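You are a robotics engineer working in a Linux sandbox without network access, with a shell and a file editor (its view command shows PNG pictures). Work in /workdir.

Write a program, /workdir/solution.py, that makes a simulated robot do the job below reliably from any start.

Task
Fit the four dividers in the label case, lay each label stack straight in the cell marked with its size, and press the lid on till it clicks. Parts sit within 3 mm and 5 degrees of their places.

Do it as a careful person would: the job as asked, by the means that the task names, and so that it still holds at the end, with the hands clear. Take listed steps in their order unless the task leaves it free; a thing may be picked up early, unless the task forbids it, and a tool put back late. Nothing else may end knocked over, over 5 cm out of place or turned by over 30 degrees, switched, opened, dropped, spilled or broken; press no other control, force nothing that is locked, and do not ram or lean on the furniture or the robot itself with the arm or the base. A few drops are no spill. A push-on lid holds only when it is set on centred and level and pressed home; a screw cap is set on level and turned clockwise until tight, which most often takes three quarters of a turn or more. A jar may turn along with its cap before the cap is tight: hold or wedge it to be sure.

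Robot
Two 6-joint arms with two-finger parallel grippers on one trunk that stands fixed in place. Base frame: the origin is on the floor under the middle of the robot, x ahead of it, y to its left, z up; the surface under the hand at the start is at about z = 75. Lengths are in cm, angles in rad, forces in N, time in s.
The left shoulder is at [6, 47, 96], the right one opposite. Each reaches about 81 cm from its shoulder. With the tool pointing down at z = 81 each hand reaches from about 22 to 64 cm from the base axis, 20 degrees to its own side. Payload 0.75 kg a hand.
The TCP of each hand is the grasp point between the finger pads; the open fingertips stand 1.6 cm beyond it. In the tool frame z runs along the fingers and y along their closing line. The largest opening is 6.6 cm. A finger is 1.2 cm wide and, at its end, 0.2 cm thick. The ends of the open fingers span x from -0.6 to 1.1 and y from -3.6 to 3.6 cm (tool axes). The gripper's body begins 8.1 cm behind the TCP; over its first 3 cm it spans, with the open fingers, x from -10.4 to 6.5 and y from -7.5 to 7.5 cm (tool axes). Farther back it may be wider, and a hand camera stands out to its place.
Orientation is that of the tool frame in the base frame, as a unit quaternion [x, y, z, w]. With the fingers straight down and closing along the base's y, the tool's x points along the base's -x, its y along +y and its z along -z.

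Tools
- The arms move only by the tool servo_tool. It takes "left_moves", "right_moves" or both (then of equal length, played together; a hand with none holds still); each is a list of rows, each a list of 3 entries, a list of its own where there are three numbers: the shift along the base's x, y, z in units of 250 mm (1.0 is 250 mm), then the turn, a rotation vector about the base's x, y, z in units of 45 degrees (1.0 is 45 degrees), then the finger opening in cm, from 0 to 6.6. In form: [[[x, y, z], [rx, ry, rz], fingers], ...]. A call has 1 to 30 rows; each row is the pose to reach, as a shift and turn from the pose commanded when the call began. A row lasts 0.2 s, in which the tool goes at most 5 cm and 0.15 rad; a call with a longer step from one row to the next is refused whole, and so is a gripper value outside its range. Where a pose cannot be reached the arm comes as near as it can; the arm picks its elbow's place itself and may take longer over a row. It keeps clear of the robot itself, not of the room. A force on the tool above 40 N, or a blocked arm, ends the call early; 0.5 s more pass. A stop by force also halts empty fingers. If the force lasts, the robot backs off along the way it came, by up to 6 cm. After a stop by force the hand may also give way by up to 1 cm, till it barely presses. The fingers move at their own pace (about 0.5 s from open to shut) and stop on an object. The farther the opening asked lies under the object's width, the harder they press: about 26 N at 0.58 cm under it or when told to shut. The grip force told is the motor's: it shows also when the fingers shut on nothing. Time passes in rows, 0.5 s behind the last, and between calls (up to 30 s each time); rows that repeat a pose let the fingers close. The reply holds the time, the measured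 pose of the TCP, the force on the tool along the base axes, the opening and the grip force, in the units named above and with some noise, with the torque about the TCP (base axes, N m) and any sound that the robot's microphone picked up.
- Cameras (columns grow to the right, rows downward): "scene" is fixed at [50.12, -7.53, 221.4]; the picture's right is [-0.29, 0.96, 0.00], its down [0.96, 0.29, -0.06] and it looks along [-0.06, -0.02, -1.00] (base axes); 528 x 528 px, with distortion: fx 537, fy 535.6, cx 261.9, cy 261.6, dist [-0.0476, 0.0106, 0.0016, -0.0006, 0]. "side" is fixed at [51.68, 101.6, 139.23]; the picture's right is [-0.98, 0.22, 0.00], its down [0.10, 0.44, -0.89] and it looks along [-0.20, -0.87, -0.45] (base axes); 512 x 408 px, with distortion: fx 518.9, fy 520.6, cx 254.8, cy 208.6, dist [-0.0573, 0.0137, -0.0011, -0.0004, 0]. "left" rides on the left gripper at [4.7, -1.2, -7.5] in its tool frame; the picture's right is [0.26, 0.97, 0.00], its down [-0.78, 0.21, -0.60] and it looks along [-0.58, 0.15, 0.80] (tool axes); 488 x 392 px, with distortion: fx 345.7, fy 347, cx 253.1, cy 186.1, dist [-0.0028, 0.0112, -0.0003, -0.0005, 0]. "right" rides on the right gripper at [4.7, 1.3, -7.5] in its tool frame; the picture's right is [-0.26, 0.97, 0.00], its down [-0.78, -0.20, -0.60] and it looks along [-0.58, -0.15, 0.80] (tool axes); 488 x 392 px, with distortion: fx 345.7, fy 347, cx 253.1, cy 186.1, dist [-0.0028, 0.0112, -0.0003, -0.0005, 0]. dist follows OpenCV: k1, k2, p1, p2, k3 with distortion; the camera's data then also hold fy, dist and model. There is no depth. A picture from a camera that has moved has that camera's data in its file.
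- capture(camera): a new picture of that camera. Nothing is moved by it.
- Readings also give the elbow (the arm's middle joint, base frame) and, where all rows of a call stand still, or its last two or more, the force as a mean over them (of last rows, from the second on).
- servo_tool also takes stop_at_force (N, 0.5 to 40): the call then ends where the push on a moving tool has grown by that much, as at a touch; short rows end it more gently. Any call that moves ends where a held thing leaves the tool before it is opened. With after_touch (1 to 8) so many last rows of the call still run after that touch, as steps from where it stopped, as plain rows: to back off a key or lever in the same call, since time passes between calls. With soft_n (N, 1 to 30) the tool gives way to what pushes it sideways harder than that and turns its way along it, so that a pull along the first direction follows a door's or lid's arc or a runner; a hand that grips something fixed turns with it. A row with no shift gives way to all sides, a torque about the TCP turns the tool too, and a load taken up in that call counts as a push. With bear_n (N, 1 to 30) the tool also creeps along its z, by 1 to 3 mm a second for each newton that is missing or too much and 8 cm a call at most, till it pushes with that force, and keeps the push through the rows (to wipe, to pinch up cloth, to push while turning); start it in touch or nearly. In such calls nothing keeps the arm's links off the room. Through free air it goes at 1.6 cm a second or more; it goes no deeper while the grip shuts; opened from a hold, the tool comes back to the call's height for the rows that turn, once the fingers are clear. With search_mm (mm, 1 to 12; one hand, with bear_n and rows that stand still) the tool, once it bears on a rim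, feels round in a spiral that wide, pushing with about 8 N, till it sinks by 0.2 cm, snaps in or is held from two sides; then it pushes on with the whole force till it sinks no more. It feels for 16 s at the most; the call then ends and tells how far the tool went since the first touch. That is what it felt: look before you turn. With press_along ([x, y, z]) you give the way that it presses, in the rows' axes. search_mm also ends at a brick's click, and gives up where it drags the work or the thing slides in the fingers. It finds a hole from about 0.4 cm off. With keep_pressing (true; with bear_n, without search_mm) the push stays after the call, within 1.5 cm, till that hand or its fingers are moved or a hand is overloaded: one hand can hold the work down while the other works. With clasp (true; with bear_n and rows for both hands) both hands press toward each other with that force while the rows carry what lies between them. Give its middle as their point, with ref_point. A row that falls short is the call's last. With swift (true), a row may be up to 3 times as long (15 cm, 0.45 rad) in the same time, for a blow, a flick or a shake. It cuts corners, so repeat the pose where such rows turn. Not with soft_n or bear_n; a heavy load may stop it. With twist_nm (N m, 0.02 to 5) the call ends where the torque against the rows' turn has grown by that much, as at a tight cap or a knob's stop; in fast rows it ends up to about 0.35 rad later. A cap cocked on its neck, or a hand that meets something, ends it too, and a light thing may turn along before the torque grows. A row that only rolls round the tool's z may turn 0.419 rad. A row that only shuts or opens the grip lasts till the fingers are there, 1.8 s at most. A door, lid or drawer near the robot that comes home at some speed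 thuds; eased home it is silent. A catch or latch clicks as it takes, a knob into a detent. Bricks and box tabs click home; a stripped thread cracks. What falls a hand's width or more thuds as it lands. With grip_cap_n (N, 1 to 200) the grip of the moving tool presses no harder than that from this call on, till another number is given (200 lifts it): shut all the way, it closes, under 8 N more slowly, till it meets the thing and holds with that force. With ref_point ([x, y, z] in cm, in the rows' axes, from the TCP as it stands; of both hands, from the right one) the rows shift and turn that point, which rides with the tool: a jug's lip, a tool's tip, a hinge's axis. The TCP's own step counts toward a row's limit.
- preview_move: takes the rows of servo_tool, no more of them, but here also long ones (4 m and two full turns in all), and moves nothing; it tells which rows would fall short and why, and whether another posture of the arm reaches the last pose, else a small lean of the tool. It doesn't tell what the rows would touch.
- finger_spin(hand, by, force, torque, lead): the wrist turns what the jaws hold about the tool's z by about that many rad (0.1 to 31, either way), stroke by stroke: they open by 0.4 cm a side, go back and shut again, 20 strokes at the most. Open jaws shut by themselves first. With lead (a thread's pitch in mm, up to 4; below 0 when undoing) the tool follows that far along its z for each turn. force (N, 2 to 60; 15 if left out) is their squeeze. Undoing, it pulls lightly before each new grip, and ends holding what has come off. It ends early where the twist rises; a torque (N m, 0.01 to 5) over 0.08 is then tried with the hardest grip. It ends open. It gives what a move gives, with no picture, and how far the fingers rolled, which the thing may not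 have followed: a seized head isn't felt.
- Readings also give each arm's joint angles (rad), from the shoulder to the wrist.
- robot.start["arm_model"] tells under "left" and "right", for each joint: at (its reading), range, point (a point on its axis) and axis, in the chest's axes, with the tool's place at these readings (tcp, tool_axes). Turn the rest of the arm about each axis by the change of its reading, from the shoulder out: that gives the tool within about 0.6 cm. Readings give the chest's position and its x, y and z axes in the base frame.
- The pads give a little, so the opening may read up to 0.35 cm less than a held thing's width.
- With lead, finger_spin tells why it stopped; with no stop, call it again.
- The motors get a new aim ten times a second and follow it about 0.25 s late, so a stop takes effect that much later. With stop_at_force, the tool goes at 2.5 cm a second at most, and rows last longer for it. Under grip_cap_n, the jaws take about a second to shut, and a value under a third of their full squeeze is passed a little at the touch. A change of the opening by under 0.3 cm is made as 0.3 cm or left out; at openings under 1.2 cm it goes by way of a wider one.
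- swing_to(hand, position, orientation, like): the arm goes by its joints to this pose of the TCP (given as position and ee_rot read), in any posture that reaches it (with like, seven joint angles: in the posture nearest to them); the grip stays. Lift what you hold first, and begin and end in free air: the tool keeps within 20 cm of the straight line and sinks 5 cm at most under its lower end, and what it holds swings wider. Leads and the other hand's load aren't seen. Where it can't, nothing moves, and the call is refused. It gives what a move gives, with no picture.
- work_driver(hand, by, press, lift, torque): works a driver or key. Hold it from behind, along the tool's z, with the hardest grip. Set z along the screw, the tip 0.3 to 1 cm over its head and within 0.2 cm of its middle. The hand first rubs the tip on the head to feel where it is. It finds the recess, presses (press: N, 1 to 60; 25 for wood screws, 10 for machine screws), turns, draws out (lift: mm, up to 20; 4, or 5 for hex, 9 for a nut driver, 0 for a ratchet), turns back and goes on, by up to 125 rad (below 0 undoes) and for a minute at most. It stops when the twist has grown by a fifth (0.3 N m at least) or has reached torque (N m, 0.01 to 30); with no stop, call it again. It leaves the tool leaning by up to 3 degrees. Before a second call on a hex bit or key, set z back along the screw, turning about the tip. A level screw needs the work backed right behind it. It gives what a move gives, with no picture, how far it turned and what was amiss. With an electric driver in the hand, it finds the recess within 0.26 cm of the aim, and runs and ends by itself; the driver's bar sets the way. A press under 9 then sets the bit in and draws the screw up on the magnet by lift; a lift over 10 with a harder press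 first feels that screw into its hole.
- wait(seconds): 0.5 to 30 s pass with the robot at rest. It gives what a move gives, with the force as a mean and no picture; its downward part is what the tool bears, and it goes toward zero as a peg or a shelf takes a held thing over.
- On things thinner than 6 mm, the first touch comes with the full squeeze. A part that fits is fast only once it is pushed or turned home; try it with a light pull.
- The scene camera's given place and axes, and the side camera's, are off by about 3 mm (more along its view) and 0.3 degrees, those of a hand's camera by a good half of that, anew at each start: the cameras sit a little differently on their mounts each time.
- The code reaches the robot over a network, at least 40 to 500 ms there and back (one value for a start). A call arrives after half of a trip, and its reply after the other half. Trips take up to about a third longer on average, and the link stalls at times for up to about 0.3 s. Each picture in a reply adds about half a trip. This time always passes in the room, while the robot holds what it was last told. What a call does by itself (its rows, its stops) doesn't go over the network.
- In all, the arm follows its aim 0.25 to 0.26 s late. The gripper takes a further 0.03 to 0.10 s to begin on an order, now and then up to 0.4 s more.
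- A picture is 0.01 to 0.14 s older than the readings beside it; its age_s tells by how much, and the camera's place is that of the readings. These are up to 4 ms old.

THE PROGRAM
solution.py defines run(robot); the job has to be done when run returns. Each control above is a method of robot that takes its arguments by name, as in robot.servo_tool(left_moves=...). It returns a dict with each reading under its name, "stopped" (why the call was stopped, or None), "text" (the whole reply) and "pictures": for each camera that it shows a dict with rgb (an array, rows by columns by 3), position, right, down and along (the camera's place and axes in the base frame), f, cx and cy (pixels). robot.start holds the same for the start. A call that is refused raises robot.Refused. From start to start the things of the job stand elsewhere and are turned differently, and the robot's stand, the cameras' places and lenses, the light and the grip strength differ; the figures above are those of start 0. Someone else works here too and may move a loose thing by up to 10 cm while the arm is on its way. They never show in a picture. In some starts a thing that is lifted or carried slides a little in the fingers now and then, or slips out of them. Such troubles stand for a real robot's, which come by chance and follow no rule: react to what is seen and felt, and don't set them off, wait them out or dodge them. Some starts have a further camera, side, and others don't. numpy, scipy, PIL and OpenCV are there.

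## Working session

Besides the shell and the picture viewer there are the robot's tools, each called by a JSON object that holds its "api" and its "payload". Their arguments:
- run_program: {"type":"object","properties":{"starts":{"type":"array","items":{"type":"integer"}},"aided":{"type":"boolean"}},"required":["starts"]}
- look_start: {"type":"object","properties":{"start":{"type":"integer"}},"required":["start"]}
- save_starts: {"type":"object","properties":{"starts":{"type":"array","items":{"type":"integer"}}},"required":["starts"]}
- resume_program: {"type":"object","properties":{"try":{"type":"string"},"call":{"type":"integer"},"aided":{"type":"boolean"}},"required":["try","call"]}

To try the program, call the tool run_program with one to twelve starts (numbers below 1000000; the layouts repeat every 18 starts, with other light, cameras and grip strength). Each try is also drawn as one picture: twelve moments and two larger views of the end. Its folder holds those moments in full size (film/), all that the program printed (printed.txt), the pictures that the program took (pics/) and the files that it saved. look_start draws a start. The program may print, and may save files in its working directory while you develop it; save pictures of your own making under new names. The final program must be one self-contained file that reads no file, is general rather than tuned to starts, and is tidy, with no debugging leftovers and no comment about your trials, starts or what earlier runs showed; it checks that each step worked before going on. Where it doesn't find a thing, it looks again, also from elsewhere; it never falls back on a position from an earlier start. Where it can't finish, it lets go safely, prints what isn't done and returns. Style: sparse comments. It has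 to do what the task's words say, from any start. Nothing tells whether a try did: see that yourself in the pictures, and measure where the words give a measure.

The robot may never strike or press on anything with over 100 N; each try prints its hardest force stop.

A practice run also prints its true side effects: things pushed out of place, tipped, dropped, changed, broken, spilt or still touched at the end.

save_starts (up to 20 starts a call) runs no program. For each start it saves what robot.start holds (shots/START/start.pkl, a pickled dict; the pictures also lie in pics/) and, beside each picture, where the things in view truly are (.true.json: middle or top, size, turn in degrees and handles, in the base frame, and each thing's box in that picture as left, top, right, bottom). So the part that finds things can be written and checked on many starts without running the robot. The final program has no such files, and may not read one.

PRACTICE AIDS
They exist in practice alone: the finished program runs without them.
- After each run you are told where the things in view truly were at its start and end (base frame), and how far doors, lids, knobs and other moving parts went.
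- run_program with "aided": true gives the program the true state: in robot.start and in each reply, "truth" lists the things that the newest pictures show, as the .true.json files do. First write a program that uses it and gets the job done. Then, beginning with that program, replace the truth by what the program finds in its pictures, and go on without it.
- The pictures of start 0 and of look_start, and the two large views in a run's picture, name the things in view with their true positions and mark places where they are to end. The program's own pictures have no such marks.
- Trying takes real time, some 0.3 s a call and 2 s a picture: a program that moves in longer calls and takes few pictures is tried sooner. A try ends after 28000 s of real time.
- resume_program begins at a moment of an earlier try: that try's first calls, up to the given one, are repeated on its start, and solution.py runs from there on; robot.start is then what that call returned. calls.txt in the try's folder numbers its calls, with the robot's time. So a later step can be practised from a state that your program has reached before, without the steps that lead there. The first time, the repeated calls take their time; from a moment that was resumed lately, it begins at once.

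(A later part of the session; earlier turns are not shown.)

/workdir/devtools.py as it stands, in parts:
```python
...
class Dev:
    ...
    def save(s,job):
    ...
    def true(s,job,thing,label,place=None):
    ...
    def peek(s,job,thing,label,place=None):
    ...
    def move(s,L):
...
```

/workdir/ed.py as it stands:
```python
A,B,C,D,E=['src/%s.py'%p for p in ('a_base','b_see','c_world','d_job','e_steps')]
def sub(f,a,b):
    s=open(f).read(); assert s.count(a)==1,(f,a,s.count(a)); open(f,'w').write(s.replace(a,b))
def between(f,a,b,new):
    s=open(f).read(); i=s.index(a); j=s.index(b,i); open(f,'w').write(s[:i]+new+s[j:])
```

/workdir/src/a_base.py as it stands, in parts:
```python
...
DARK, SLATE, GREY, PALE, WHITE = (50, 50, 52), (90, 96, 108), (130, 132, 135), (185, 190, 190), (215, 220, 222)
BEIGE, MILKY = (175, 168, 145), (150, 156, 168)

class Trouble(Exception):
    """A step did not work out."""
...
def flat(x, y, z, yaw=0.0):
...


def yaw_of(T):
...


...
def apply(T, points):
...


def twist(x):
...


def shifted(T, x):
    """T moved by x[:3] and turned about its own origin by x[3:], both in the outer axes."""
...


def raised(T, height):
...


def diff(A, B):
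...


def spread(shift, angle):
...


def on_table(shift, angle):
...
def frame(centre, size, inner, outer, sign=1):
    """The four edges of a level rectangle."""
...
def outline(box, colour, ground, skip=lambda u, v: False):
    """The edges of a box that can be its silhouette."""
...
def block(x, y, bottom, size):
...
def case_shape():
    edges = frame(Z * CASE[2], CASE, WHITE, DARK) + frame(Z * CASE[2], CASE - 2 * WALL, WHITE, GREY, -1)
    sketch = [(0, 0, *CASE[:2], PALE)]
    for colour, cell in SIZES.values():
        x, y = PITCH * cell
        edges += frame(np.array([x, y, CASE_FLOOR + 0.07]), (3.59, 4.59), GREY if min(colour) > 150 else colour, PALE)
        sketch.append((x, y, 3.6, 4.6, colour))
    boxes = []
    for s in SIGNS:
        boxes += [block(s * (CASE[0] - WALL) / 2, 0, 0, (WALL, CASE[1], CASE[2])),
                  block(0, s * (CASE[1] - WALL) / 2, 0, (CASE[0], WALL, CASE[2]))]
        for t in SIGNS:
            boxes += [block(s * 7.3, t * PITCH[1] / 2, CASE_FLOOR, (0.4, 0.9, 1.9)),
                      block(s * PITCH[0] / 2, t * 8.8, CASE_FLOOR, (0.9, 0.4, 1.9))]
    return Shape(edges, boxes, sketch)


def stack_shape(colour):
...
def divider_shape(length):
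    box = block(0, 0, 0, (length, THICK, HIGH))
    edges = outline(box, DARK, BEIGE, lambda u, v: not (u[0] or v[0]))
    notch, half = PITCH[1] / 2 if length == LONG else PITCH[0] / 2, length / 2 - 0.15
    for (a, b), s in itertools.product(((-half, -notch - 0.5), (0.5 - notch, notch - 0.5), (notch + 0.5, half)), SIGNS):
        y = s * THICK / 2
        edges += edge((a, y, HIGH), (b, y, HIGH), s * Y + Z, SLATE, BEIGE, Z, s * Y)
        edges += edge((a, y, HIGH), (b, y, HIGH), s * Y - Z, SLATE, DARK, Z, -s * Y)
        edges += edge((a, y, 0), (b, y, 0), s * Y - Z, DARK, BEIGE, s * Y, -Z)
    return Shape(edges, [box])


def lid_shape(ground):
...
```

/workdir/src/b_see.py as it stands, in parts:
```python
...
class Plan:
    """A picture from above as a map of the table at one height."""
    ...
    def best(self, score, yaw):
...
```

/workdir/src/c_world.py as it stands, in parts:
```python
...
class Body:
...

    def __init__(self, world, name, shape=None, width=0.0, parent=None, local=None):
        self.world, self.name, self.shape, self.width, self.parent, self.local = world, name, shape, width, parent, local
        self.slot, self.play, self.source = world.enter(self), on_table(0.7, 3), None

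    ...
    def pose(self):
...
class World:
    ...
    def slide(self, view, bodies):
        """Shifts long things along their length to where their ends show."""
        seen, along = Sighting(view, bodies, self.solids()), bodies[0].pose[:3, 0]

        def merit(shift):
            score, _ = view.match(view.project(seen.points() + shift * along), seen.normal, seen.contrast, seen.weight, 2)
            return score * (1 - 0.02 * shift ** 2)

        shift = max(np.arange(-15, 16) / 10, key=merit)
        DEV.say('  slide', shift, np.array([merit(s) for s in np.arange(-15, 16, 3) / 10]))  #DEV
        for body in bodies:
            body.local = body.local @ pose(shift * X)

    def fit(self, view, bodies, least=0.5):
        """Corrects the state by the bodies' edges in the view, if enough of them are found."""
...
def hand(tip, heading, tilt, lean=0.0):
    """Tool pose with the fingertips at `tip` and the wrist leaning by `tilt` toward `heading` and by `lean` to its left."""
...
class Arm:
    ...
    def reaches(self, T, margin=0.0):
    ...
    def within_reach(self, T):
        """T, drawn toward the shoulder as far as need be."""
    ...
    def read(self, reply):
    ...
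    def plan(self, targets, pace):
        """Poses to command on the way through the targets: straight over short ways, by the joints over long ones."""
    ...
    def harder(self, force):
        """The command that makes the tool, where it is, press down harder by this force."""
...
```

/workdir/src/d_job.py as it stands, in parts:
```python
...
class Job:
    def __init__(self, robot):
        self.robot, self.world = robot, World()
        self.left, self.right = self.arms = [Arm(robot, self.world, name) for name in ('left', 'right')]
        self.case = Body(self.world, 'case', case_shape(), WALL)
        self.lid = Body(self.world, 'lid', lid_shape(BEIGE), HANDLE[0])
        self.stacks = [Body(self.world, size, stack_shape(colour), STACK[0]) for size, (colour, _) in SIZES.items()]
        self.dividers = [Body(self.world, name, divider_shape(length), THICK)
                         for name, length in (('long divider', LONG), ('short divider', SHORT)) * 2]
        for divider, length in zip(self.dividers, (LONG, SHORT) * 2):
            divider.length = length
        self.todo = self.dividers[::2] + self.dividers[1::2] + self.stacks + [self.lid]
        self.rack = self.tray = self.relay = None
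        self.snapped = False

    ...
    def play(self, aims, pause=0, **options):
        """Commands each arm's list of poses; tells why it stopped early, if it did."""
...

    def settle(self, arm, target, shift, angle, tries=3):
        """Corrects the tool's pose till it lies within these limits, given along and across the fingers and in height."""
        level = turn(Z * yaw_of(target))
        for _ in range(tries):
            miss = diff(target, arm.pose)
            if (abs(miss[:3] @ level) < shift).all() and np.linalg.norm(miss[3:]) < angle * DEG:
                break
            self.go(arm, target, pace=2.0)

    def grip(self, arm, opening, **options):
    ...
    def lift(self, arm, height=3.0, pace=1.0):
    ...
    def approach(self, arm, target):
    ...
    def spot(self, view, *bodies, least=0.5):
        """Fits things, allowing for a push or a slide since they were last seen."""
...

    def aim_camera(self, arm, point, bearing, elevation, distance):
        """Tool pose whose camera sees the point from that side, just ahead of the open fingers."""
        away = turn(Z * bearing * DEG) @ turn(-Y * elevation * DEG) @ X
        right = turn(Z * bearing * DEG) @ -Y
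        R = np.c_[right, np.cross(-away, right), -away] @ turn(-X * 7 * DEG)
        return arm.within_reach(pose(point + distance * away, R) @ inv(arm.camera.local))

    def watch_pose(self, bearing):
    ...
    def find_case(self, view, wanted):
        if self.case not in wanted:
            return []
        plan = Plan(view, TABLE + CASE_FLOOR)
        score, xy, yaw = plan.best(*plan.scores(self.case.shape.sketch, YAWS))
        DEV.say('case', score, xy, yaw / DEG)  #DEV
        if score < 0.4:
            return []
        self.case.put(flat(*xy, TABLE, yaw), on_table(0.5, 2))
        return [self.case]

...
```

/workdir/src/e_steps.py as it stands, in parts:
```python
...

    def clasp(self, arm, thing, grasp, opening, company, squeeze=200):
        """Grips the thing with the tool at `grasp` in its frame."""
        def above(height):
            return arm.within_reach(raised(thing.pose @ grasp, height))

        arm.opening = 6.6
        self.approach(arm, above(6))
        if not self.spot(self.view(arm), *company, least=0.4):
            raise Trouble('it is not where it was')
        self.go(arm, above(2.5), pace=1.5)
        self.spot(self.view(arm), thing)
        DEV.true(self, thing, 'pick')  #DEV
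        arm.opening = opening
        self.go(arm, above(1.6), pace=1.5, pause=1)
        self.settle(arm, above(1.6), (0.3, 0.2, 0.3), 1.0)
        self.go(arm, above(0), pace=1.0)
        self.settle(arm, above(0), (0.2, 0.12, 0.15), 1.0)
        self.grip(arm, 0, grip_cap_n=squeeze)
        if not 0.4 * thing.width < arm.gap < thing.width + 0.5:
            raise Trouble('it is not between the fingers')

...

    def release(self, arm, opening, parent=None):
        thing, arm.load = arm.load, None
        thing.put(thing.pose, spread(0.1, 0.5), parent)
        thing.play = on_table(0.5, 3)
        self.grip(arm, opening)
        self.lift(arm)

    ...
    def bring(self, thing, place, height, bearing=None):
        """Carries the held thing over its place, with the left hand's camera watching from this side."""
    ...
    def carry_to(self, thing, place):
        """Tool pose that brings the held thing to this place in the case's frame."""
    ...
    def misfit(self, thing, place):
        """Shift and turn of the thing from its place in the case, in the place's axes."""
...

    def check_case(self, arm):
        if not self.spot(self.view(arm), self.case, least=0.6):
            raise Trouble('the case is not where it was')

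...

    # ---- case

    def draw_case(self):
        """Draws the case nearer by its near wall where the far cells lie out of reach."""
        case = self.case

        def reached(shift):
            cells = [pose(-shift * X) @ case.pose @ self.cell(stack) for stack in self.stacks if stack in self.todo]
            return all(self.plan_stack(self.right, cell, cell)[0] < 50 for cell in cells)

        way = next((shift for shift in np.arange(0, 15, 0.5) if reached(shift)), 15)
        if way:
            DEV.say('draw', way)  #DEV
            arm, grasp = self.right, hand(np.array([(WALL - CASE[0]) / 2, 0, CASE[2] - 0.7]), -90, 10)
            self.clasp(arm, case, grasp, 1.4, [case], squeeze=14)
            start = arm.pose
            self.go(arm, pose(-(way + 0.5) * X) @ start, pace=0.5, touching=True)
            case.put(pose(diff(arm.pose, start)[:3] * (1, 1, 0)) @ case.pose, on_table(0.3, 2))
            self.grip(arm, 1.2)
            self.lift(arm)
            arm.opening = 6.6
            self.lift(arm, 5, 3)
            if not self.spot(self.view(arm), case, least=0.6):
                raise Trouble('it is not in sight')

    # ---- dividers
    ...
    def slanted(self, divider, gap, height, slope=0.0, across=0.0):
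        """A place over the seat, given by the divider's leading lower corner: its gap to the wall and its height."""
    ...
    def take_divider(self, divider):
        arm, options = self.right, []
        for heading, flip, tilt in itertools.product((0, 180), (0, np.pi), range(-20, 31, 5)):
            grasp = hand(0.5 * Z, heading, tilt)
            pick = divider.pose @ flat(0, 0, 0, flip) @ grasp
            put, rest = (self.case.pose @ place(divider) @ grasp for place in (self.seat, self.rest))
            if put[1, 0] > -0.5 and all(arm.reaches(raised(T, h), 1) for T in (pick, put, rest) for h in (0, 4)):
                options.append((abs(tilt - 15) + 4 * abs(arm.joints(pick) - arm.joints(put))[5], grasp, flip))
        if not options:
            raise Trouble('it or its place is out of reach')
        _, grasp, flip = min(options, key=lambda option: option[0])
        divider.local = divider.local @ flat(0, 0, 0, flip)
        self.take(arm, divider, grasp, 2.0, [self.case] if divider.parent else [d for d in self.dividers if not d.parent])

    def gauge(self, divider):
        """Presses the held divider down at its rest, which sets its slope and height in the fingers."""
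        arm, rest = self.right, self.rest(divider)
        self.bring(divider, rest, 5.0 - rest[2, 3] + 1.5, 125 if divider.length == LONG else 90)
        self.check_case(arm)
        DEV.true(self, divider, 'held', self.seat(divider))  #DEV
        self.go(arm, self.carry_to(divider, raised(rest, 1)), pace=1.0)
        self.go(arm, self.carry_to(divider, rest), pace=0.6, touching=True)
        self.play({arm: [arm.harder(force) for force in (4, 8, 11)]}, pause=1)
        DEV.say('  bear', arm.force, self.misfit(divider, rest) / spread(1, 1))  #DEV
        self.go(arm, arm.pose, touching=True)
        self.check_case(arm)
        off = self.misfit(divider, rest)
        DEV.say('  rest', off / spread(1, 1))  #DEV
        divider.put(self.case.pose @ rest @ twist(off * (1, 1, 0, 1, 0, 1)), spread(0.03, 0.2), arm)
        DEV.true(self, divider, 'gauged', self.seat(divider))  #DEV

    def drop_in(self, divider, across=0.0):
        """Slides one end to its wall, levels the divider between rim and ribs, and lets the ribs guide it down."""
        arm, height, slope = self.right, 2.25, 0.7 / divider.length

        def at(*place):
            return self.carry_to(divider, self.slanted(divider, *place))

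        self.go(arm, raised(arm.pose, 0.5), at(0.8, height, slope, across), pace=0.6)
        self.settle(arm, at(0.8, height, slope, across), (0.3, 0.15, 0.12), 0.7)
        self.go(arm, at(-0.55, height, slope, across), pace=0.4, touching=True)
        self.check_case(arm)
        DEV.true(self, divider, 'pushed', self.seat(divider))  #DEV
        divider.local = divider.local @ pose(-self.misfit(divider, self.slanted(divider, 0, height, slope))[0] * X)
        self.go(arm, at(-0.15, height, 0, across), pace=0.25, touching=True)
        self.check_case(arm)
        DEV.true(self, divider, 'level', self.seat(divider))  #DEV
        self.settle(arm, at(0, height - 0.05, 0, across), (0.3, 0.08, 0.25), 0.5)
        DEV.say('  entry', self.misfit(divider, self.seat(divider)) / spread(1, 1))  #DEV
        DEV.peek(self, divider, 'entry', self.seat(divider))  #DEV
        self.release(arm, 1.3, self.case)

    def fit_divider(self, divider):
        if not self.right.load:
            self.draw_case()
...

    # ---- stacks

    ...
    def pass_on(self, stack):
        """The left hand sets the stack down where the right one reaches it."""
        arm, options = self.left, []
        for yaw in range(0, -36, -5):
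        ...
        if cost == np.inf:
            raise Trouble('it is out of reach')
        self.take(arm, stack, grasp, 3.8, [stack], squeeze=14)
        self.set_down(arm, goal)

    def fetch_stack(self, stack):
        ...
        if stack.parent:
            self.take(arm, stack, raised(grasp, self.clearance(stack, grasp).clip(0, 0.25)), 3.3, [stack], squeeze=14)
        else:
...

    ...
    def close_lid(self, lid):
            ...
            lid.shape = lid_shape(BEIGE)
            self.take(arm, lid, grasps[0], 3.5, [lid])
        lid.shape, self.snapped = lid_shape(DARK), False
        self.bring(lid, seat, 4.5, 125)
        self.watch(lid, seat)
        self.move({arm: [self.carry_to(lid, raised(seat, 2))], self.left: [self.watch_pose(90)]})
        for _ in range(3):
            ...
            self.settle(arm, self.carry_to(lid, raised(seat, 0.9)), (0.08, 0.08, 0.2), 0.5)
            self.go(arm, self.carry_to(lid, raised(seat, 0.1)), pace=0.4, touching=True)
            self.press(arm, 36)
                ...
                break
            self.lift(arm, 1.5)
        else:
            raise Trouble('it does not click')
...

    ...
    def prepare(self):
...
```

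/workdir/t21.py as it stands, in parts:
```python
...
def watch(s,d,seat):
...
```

View /workdir/viz/a.jpg

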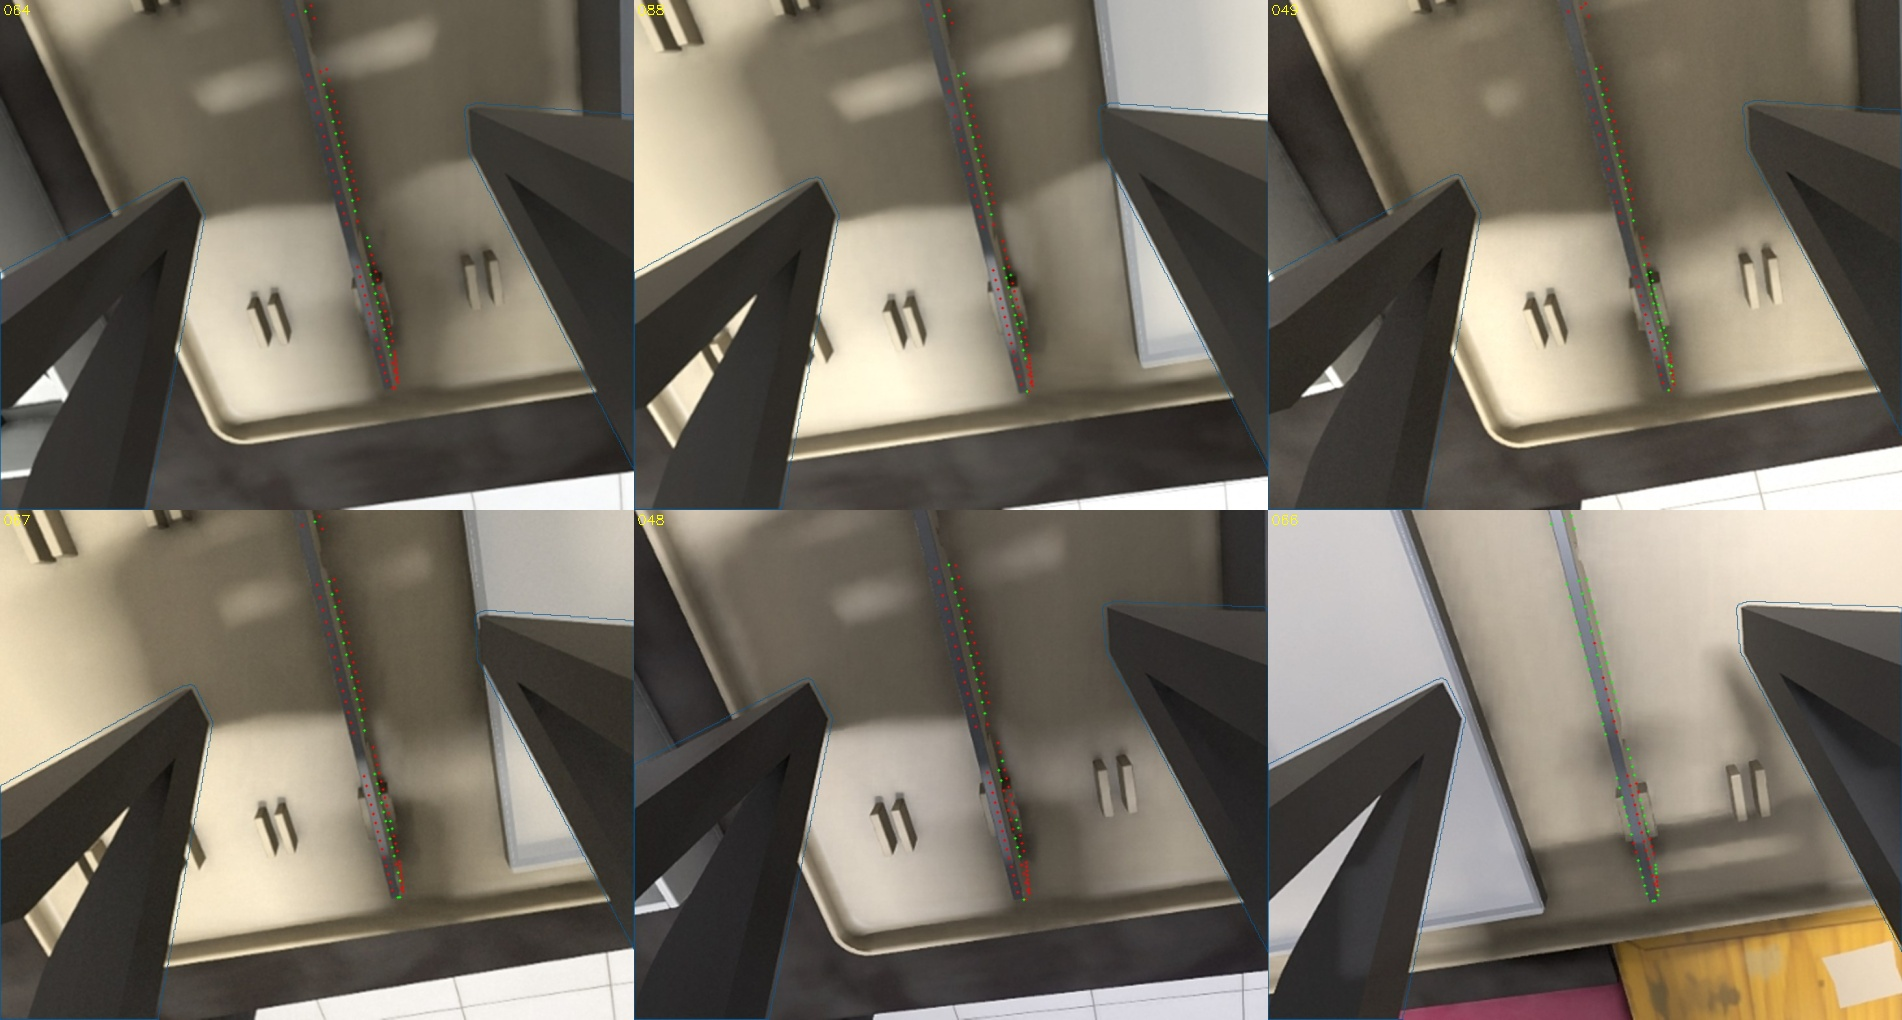

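```bash
cd /workdir && export OMP_NUM_THREADS=1 && python - <<'E'
from ed import *
sub(A,"BEIGE, MILKY = (175, 168, 145), (150, 156, 168)","BEIGE, SAND, BROWN, MILKY = (175, 168, 145), (160, 141, 103), (120, 101, 73), (150, 156, 168)")
sub(A,"s * Y + Z, SLATE, BEIGE, Z, s * Y)","s * Y + Z, SLATE, SAND, Z, s * Y)")
sub(A,"s * Y - Z, SLATE, DARK, Z, -s * Y)","s * Y - Z, SLATE, BROWN, Z, -s * Y)")
# case: outer wall edges
sub(A,"""    sketch = [(0, 0, *CASE[:2], PALE)]
""","""    edges += outline(block(0, 0, 0, CASE), GREY, DARK, lambda u, v: u[2] + v[2] > 0)
    sketch = [(0, 0, *CASE[:2], PALE)]
""")
between(E,"    def clasp(","    def release(",'''    def clasp(self, arm, thing, grasp, opening, squeeze=200):
        """Grips the thing with the tool at `grasp` in its frame."""
        def above(height):
            return arm.within_reach(raised(thing.pose @ grasp, height))

        arm.opening = 6.6
        self.approach(arm, above(6))
        self.sight(arm, thing)
        self.go(arm, above(2.5), pace=1.5)
        self.sight(arm, thing)
        DEV.true(self, thing, 'pick')  #DEV
        arm.opening = opening
        self.go(arm, above(1.6), pace=1.5, pause=1)
        self.settle(arm, above(1.6), (0.3, 0.2, 0.3), 1.0)
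        self.go(arm, above(0), pace=1.0)
        self.settle(arm, above(0), (0.2, 0.12, 0.15), 1.0)
        self.grip(arm, 0, grip_cap_n=squeeze)
        if not 0.4 * thing.width < arm.gap < thing.width + 0.5:
            raise Trouble('it is not between the fingers')

    def take(self, arm, thing, grasp, opening, squeeze=200):
        self.clasp(arm, thing, grasp, opening, squeeze)
        closing = abs(grasp[:3, 1]).round()
        slide = diff(inv(thing.pose) @ arm.pose, grasp) * np.r_[1 - closing, closing]
        arm.load, thing.play = thing, np.r_[0.6 * (1 - closing) + 0.04, (5 * closing + 0.7) * DEG]
        thing.source = thing.pose
        thing.put(arm.pose @ inv(shifted(grasp, slide)), 0.3 * thing.play + spread(0.02, 0.2), arm)
        self.lift(arm)

''')
sub(E,"        self.grip(arm, opening)\n        self.lift(arm)","        self.grip(arm, opening, grip_cap_n=200)\n        self.lift(arm)")
sub(E,"self.clasp(arm, case, grasp, 1.4, [case], squeeze=14)","self.clasp(arm, case, grasp, 1.4, squeeze=14)")
sub(E,"            self.grip(arm, 1.2)\n","            self.grip(arm, 1.2, grip_cap_n=200)\n")
sub(E,"""            if not self.spot(self.view(arm), case, least=0.6):
                raise Trouble('it is not in sight')
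""","""            self.sight(arm, case)
""")
s=open(E).read(); s=s.replace("3.8, [stack], squeeze","3.8, squeeze").replace("3.3, [stack], squeeze","3.3, squeeze").replace("3.5, [lid])","3.5)"); open(E,'w').write(s)
between(E,"    def check_case(","    # ---- case",'''    def watch(self, lid):
        """Measures the case and the lid over it with the left hand's camera; tells whether the case shows."""
        view = self.view(self.left)
        shows = self.spot(view, self.case, least=0.55)
        self.spot(view, lid, least=0.45)
        DEV.true(self, lid, 'rel', flat(0, 0, LID_SEAT))  #DEV
        return shows

''')
sub(D,'''    def aim_camera(''','''    def sight(self, arm, thing):
        """Measures a thing with this hand's camera."""
        view = self.view(arm)
        if thing is self.case or thing in self.dividers and thing.parent:
            thing, seen = self.case, self.spot(view, self.case, least=0.6)
        elif thing in self.dividers:
            racked = [divider for divider in self.dividers if not divider.parent]
            seen = self.spot(view, *racked, least=0.35)
            if seen and self.world.slide(view, racked):
                self.spot(view, *racked, least=0.35)
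        else:
            seen = self.spot(view, thing, least=0.45)
        if not seen:
            raise Trouble(f'the {thing.name} is not where it was')

    def aim_camera(''')
sub(C,'''        """Shifts long things along their length to where their ends show."""''','''        """Shifts long things along their length to where their ends show; tells how far."""''')
sub(C,'''        for body in bodies:
            body.local = body.local @ pose(shift * X)
''','''        for body in bodies:
            body.local = body.local @ pose(shift * X)
        return shift
''')
between(E,"    def gauge(","    # ---- stacks",'''    def gauge(self, divider):
        """Presses the held divider down at its rest, which sets its slope and height in the fingers."""
        arm, rest = self.right, self.rest(divider)
        self.bring(divider, rest, 6.5 - rest[2, 3])
        self.sight(arm, self.case)
        DEV.true(self, divider, 'held', self.seat(divider))  #DEV
        self.go(arm, self.carry_to(divider, raised(rest, 1)), pace=1.0)
        self.go(arm, self.carry_to(divider, rest), pace=0.6, touching=True)
        self.bear(arm, 10)
        self.go(arm, arm.pose, touching=True)
        self.sight(arm, self.case)
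        off = self.misfit(divider, rest)
        DEV.say('  rest', off / spread(1, 1))  #DEV
        divider.put(self.case.pose @ rest @ twist(off * (1, 1, 0, 1, 0, 1)), spread(0.03, 0.2), arm)
        DEV.true(self, divider, 'gauged', self.seat(divider))  #DEV

    def drop_in(self, divider, across=0.0):
        """Slides one end to its wall, levels the divider between rim and ribs, and lets the ribs guide it down."""
        arm, height, slope = self.right, 2.3, 0.7 / divider.length

        def at(gap, slope):
            return self.carry_to(divider, self.slanted(divider, gap, height, slope, across))

        self.go(arm, raised(arm.pose, 0.5), at(0.8, slope), pace=0.6)
        self.settle(arm, at(0.8, slope), (0.3, 0.15, 0.12), 0.7)
        for _ in range(3):
            self.go(arm, at(-0.45, slope), pace=0.4, touching=True)
            before = self.case.pose @ self.seat(divider)
            self.sight(arm, self.case)
            DEV.true(self, divider, 'pushed', self.seat(divider))  #DEV
            divider.local = divider.local @ pose(-self.misfit(divider, self.slanted(divider, 0, height, slope))[0] * X)
            DEV.say('  case went', (inv(before) @ self.case.pose @ self.seat(divider))[0, 3])  #DEV
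            if (inv(before) @ self.case.pose @ self.seat(divider))[0, 3] < -0.15:
                break
        self.go(arm, at(-0.15, 0), pace=0.25, touching=True)
        self.sight(arm, self.case)
        DEV.true(self, divider, 'level', self.seat(divider))  #DEV
        self.settle(arm, at(0, 0), (0.3, 0.08, 0.2), 0.5)
        DEV.say('  entry', self.misfit(divider, self.seat(divider)) / spread(1, 1))  #DEV
        DEV.peek(self, divider, 'entry', self.seat(divider))  #DEV
        self.release(arm, 1.3, self.case)
        divider.put(self.case.pose @ self.slanted(divider, 0.05, 1), spread(0.03, 0.2), self.case)

    def press_home(self, divider):
        """Presses both ends down with the shut fingers, the first one in two goes so that nothing wedges."""
        arm, seat, span, heights = self.right, self.seat(divider), divider.length / 2 - 2.5, {}

        def on(end, height):
            tip = apply(self.case.pose @ seat, (end * span, 0, HIGH + height))
            return next((T for T in (hand(tip, -135, tilt) for tilt in (5, 15)) if arm.reaches(T, 2)), hand(tip, -135, 25))

        arm.opening = 0
        self.go(arm, on(0, 4))
        self.sight(arm, self.case)
        DEV.true(self, divider, 'dropped', seat)  #DEV
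        for end, height in ((1, 0.8), (-1, 0), (1, 0)):
            self.go(arm, on(end, 3), pace=2.0)
            self.settle(arm, on(end, 3), (0.2, 0.2, 0.4), 2)
            self.go(arm, on(end, height), pace=0.7, touching=True)
            if not height:
                self.bear(arm, 5)
            heights[end] = diff(arm.pose, on(end, 0))[2]
            DEV.say('  poke', end, diff(arm.pose, on(end, 0))[:3], arm.force)  #DEV
            DEV.peek(self, divider, 'poked', seat)  #DEV
            self.go(arm, on(end, 3), pace=1.5)
        low, high = np.clip((heights[-1], heights[1]), 0, DEPTH)
        divider.put(self.case.pose @ self.slanted(divider, 0.05, low, (high - low) / divider.length), spread(0.03, 0.2), self.case)
        if max(map(abs, heights.values())) > 0.3:
            raise Trouble('it does not go home')

    def fit_divider(self, divider):
        arm, seat = self.right, self.seat(divider)
        if not arm.load:
            self.draw_case()
            self.take_divider(divider)
        self.gauge(divider)
        self.drop_in(divider)
        self.press_home(divider)
        self.check_divider(divider)

    def check_divider(self, divider):
        arm, seat = self.right, self.seat(divider)
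        arm.opening = 6.6
        self.go(arm, self.aim_camera(arm, apply(self.case.pose @ seat, Z), yaw_of(seat) / DEG % 180, 80, 22))
        view = self.view(arm)
        divider.put(self.case.pose @ seat, on_table(0.2, 1.2) * (0.2, 1, 1, 10, 1, 1), self.case)
        seen = self.spot(view, self.case, least=0.6) and self.world.fit(view, [divider])
        off = self.misfit(divider, seat)
        DEV.true(self, divider, 'placed', seat)  #DEV
        if seen and abs(off[1]) + abs(off[5]) * divider.length / 2 > 0.35:
            raise Trouble('it stands beside a slot')
        divider.put(self.case.pose @ seat, spread(0.03, 0.2), self.case)

''')
sub(E,"2.0, [self.case] if divider.parent else [d for d in self.dividers if not d.parent])","2.0)")
sub(D,'''    def settle(''','''    def bear(self, arm, force):
        self.play({arm: [arm.harder(share * force) for share in (0.4, 0.7, 1)]}, pause=1)

    def settle(''')
between(E,"        self.watch(lid, seat)\n        self.move(","            self.go(arm, self.carry_to(lid, raised(seat, 0.1))",'''        shows = self.watch(lid)
        self.move({arm: [self.carry_to(lid, raised(seat, 2.5))], self.left: [self.watch_pose(90)]})
        if not (self.watch(lid) and shows):
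            raise Trouble('the case is not where it was')
        for _ in range(3):
            self.settle(arm, self.carry_to(lid, raised(seat, 1.0)), (0.08, 0.08, 0.2), 0.5, 4)
            self.watch(lid)
            self.settle(arm, self.carry_to(lid, raised(seat, 0.9)), (0.08, 0.08, 0.2), 0.5)
''')
sub(E,"            self.lift(arm, 1.5)\n","            self.lift(arm, 2)\n            self.watch(lid)\n")
between(D,"        plan = Plan(view, TABLE + CASE_FLOOR)","        self.case.put(flat(*xy",'''        plan, sketch = Plan(view, TABLE + CASE_FLOOR), list(self.case.shape.sketch)
        for thing in self.dividers + self.stacks:
            if thing.parent is self.case:
                sketch.append((*thing.local[:2, 3], *abs(thing.local[:2, :2]) @ thing.size[:2], DARK))
                if thing in self.stacks:
                    sketch.append((*thing.local[:2, 3], STACK[0], BAND, SIZES[thing.name][0]))
        scores, turns = plan.scores(sketch, YAWS)
        if self.case.local is not None:
            scores *= np.linalg.norm(plan.xy - self.case.pose[:2, 3], axis=2) < 16
        score, xy, yaw = plan.best(scores, turns)
        DEV.say('case', score, xy, yaw / DEG)  #DEV
        if score < 0.45:
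            return []
''')
# bodies carry a size
sub(C,"shape=None, width=0.0, parent=None, local=None):\n        self.world, self.name, self.shape, self.width, self.parent, self.local = world, name, shape, width, parent, local",
 "shape=None, size=NONE, parent=None, local=None):\n        self.world, self.name, self.shape, self.size, self.parent, self.local = world, name, shape, np.array(size), parent, local\n        self.length, self.width = max(size[:2]), min(size[:2])")
sub(D,"case_shape(), WALL)","case_shape(), (WALL, CASE[1]))")
sub(D,"lid_shape(BEIGE), HANDLE[0])","lid_shape(BEIGE), HANDLE)")
sub(D,"stack_shape(colour), STACK[0])","stack_shape(colour), STACK)")
sub(D,"divider_shape(length), THICK)","divider_shape(length), (length, THICK))")
sub(D,"""        for divider, length in zip(self.dividers, (LONG, SHORT) * 2):
            divider.length = length
""","")
E
cat > exp.py <<'E'
import numpy as np
def main(ns,robot):
    D=ns['DEV']; D.peeking=True; job=ns['Job'](robot); job.prepare(); arm=job.right
    for k,offs in ((0,(0.25,-0.25,0)),(2,(0.15,)),(1,(0,0.25,-0.25,0.15)),(3,(-0.15,0))):
        d=job.dividers[k]; seat=job.seat(d); D.save(job)
        for a in offs:
            D.say('==',d.name,a)
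            try:
                if not d.parent: job.draw_case()
                job.take_divider(d); job.gauge(d); job.drop_in(d,a); job.press_home(d); job.check_divider(d)
            except ns['Trouble'] as t:
                print('TROUBLE',t)
                if arm.load: return
E
```

```text
(no output)
```

{"api": "run_program", "payload": {"starts": [0], "aided": true}}

```text
start 0: the program ran to its end; ended at 657 s after 382 calls; force stops 0; side effects: divider short is still touched; picture: runs/013_start0/film.png
truly, at the start (base frame, cm): label case middle [46.7, -11.6, 76.5], turned -89.0 degrees; long divider middle [42.6, -27.8, 76.4], turned 2.0 degrees; short divider middle [42.7, -31.3, 76.4], turned 2.0 degrees; long divider middle [42.8, -34.8, 76.4], turned 2.0 degrees; short divider middle [42.9, -38.3, 76.4], turned 2.0 degrees; label stack middle [43.8, 6.3, 76.5], turned -86.0 degrees; label stack middle [37.7, 22.6, 76.5], turned -93.0 degrees; label stack middle [49.9, 14.7, 76.5], turned -92.0 degrees; label stack middle [37.7, 6.4, 76.5], turned -96.0 degrees; label stack middle [49.9, 22.8, 76.5], turned -83.0 degrees; label stack middle [49.9, 6.3, 76.5], turned -94.0 degrees; label stack middle [43.8, 22.6, 76.5], turned -83.0 degrees; label stack middle [37.7, 14.3, 76.5], turned -85.0 degrees; label stack middle [43.8, 14.5, 76.5], turned -90.0 degrees; case lid middle [43.4, -51.9, 77.0], turned -88.0 degrees; label stack tray middle [43.8, 14.5, 75.6], turned -90.0 degrees
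truly, at the end (base frame, cm): label case middle [47.0, -13.0, 82.4], turned -89.0 degrees; long divider middle [49.6, -12.9, 82.4], turned -89.0 degrees; short divider middle [46.9, -10.9, 83.2], turned 1.0 degrees; long divider middle [44.5, -13.1, 82.1], turned -89.0 degrees; short divider middle [47.0, -15.9, 83.8], turned 0.0 degrees; label stack middle [43.8, 6.3, 76.5], turned -86.0 degrees; label stack middle [37.7, 22.6, 76.5], turned -93.0 degrees; label stack middle [49.9, 14.7, 76.5], turned -92.0 degrees; label stack middle [37.7, 6.4, 76.5], turned -96.0 degrees; label stack middle [49.9, 22.8, 76.5], turned -83.0 degrees; label stack middle [49.9, 6.3, 76.5], turned -94.0 degrees; label stack middle [43.8, 22.6, 76.5], turned -83.0 degrees; label stack middle [37.7, 14.3, 76.5], turned -85.0 degrees; label stack middle [43.8, 14.5, 76.5], turned -90.0 degrees; case lid middle [43.4, -51.9, 77.0], turned -88.0 degrees; pink rag middle [62.0, -9.3, 75.2], its own corners [[58.3, -4.2, 75.0], [57.9, -14.4, 75.1], [61.8, -16.4, 75.4], [68.6, -4.2, 75.4]], 75% lying open
```

```bash
cd /workdir && sed -n '/== long/,$p' runs/013_start0/log.txt | grep -v "^  t[0-9]\|  fit\|pushed\|level\|pick true" | grep -v "entry [^t]*$" | cut -c1-120 | sed 's/  */ /g'
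```

```text
c8 == long divider 0.25
 slide 0.0 [18.94 19.47 19.43 20.64 21.47 23.72 20.8 19.32 18.42 17.34 16.92]
 slide 0.0 [11.61 14.14 14.41 14.64 14.86 18. 14.77 13.68 12.85 11.87 11.68]
 held [ 0.93 0.91 5.47 0.81 -6.59 -0.09] true [0.87 0.83 4.6 ] 0 6
 rest [-0.14 0.05 -0.11 -0.19 -0.43 -0.97]
 gauged [ 0.9 1.05 1.35 -0.12 -8.8 -0.98] true [0.77 1.04 0. ] -1 9
 case went -0.12
 case went -0.26
 entry [ 0.01 0.14 2.3 -0.04 -0.12 0.34] true [0.1 0.05 2.3 ] 1 0
 dropped [-0. 0. 1. -0. -0. -0.] true [ 0.1 -0.05 0. ] 0 0
 poke 1 [ 0. -0.28 0.54] [0.8 0.8 1.4]
 poked [-0. 0. 1. -0. -0. -0.] true [ 0.1 -0.05 0. ] 0 0
 poke -1 [-0.01 0.01 0.08] [-3.5 -4.1 9.5]
 poked [-0. 0. 1. -0. -0. -0.] true [ 0.1 -0.05 0. ] 0 0
 poke 1 [0.17 0. 0.2 ] [-1.5 -0.7 9.5]
 poked [-0. 0. 1. -0. -0. -0.] true [ 0.1 -0.05 0. ] 0 0
placed [ 0. -0. 0. 0. -0. 0.] true [ 0.1 -0.05 0. ] 0 0
c61 == long divider -0.25
 held [ 1.11 1.15 5.92 0. -8.41 0.15] true [0.9 1.15 4.6 ] 0 9
 rest [ 0.05 -0.28 0.08 -0.21 -0.6 0.28]
 gauged [ 1.09 0.72 1.38 -0.23 -8.8 0.26] true [0.9 0.75 0. ] 0 9
 case went -0.17
 entry [-0.07 -0.2 2.37 -0.12 0.05 0.01] true [-0.05 -0.25 2.4 ] 0 0
 dropped [ 0. -0. 1. 0. -0. -0.] true [ 0.05 -0.05 0. ] 0 0
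 poke 1 [ 0.03 -0.04 0.88] [-3.9 -3.8 2.1]
 poked [ 0. -0. 1. 0. -0. -0.] true [ 0.05 -0.05 0. ] 0 0
 poke -1 [-0.13 -0. -0.02] [ 0.5 1.3 12.7]
 poked [ 0. -0. 1. 0. -0. -0.] true [ 0.05 -0.05 0. ] 0 0
 poke 1 [-0.11 0.08 0.01] [ 0.4 -1. 11.8]
 poked [ 0. -0. 1. 0. -0. -0.] true [ 0.05 -0.05 0. ] 0 0
placed [ 0. 0. 0. 0. -0. 0.] true [ 0.15 -0.05 0. ] 0 0
c111 == long divider 0
 held [ 1.04 0.93 6.12 0. -8.54 0.02] true [0.93 0.87 4.7 ] 0 9
 rest [ 0.03 -0.22 0.04 -0.47 -0.68 -0.21]
 gauged [ 1.08 0.78 1.37 -0.45 -8.8 -0.25] true [0.93 0.87 0. ] 0 9
 case went -0.16
 entry [-0.03 -0.01 2.39 -0.07 -0.17 0.09] true [-0.05 -0.05 2.4 ] 0 0
 dropped [ 0. -0. 1. 0. -0. 0.] true [-0.05 -0.05 0. ] 0 0
 poke 1 [ 0. -0.2 0.48] [1.3 0.1 1.6]
 poked [ 0. -0. 1. 0. -0. 0.] true [-0.05 -0.05 0. ] 0 0
 poke -1 [-0.24 0.13 -0.03] [-3.4 -2.4 10. ]
 poked [ 0. -0. 1. 0. -0. 0.] true [-0.05 -0.05 0. ] 0 1
 poke 1 [-0.45 -0.34 0.67] [0.4 0.7 2.1]
 poked [ 0. -0. 1. 0. -0. 0.] true [-0.05 -0.05 0. ] 0 0
TROUBLE it does not go home
c157 == long divider 0.15
 slide 0.0 [17.8 17.95 18.71 19.4 20.64 23.91 20.95 19.88 19.12 18.67 18.7 ]
 slide 0.0 [11.8 12.48 12.55 13.05 13.59 14.27 12.99 12.98 12.09 11.38 9.83]
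 held [ 1.16 1.09 5.79 -0.96 -11.03 0.37] true [0.92 1.17 3.9 ] 0 12
 rest [-0.04 0.09 0.05 0.39 0.5 -0.16]
 gauged [ 1.01 1.09 1.36 0.4 -8.8 -0.13] true [0.82 1.16 0. ] -1 9
 case went -0.2
 entry [0.03 0.09 2.22 0.26 0.07 0.31] true [0.09 0.05 2.2 ] 0 0
 dropped [-0. 0. 1. -0. 0. -0.] true [-0.01 0.05 0. ] 0 0
 poke 1 [-0.25 -0.13 0.64] [-0.3 -0.2 2.8]
 poked [-0. 0. 1. -0. 0. -0.] true [-0.01 0.05 0. ] 0 0
 poke -1 [-0.13 0.02 0.04] [-1.3 0.3 8.7]
 poked [-0. 0. 1. -0. 0. -0.] true [-0.01 0.05 0. ] 0 0
 poke 1 [-0.16 0.03 -0.1 ] [1.1 1.1 5.3]
 poked [-0. 0. 1. -0. 0. -0.] true [-0.01 0.05 0. ] 0 0
placed [ 0. 0. 0. 0. -0. -0.] true [-0.01 0.05 0. ] 0 0
c209 == short divider 0
 slide -0.1 [3.75 3.88 3.89 4.43 4.94 6.22 4.45 3.77 3.29 2.92 2.56]
 slide 0.0 [2.53 2.81 3.28 3.39 3.8 4.09 3.65 3.3 2.92 2.47 2.25]
 held [ 0.49 -1.51 5.04 -1.41 -2.56 -0.06] true [ 0.44 -1.43 4.6 ] 0 3
 rest [-0.05 -0.03 0.03 -0.48 -0.11 0.17]
 gauged [ 1.09 -1.03 2.22 -0.49 -3.37 0.15] true [ 1.03 -1.01 1.8 ] 0 4
 case went -0.16
 entry [-0.05 0.16 2.4 0.43 -0.03 0.01] true [-0.06 0.15 2.4 ] 0 0
 dropped [ 0. -0. 1. 0. -0. 0.] true [0.05 0.05 0. ] 0 0
 poke 1 [-0.08 0.13 0.83] [ 0.5 -0.2 2. ]
 poked [ 0. -0. 1. 0. -0. 0.] true [0.05 0.05 0. ] 0 0
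 poke -1 [-0.06 -0.18 -0. ] [-0.5 -0.8 9.6]
 poked [ 0. -0. 1. 0. -0. 0.] true [0.05 0.05 0. ] 0 0
 poke 1 [-0.04 -0.08 0.09] [ 0.5 1.1 12.3]
 poked [ 0. -0. 1. 0. -0. 0.] true [0.05 0.05 0. ] 0 0
placed [-0. -0. 0. -0. 0. -0.] true [0.05 0.05 0. ] 0 0
c263 == short divider 0.25
 held [ 1.29 -0.81 6.14 0.03 -3.12 -0.08] true [ 1.26 -0.73 5.7 ] 0 3
 rest [-0.06 0.33 0.04 -0.31 -0.77 0.01]
 gauged [ 1.08 -0.67 2.22 -0.31 -3.37 -0. ] true [ 1.06 -0.63 1.7 ] 0 4
 case went -0.0
 case went -0.04
 case went -0.12
 entry [0.03 0.25 2.29 0.13 0.06 0.02] true [0.06 0.35 2.1 ] 0 0
 dropped [ 0. -0. 1. 0. 0. -0.] true [ 0.14 -0.75 2. ] 0 94
 poke 1 [ 0.08 -0.16 0.93] [ 1.2 -0.3 1. ]
 poked [ 0. -0. 1. 0. 0. -0.] true [ 0.14 -0.75 2. ] 0 94
 poke -1 [0.06 0.23 0.59] [-3. -4. 17.5]
 poked [ 0. -0. 1. 0. 0. -0.] true [ 0.04 -0.75 2. ] -1 83
 poke 1 [0.16 0.02 0.6 ] [-3.9 -3.2 15.5]
 poked [ 0. -0. 1. 0. 0. -0.] true [ 0.04 -0.65 2. ] 0 95
TROUBLE it does not go home
c311 == short divider -0.25
TROUBLE it is not between the fingers
c323 == short divider 0.15
TROUBLE the case is not where it was
c325 == short divider -0.15
 slide -0.4 [5.22 5.31 5.77 5.9 5.95 5.92 5.74 5.54 5.51 5.54 5.06]
 slide -0.2 [4.8 4.96 4.8 4.82 4.86 4.87 4.82 4.64 4.28 3.98 3.74]
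 held [ 1.39 3.36 5.37 -0.82 -2.97 0.36] true [2.1 3.31 4.9 ] 0 3
 rest [-0.23 0.16 0.06 0.14 -0.46 0.13]
 gauged [ 0.9 1.16 2.21 0.14 -3.37 0.13] true [1.57 1.12 1.8 ] 0 4
 case went 0.01
 case went -0.4
 entry [-0.09 -0.01 2.47 0.02 0.18 0.17] true [ 0. -0.05 2.2 ] 0 1
 dropped [ 0. 0. 1. 0. -0. -0.] true [ 0. -0.05 0.3 ] 1 9
 poke 1 [ 0.02 -0.13 1.07] [-1.8 -0.6 1.7]
 poked [ 0. 0. 1. 0. -0. -0.] true [ 0. -0.05 0.3 ] 1 9
 poke -1 [-0.11 -0.35 -0.75] [0.6 0.4 3.9]
 poked [ 0. 0. 1. 0. -0. -0.] true [0. 0.05 0.2 ] -1 8
 poke 1 [-0.24 -0.37 -0.77] [0.3 0. 2.2]
 poked [ 0. 0. 1. 0. -0. -0.] true [0. 0.15 0.2 ] -1 8
TROUBLE it does not go home
c372 == short divider 0
TROUBLE the case is not where it was
```

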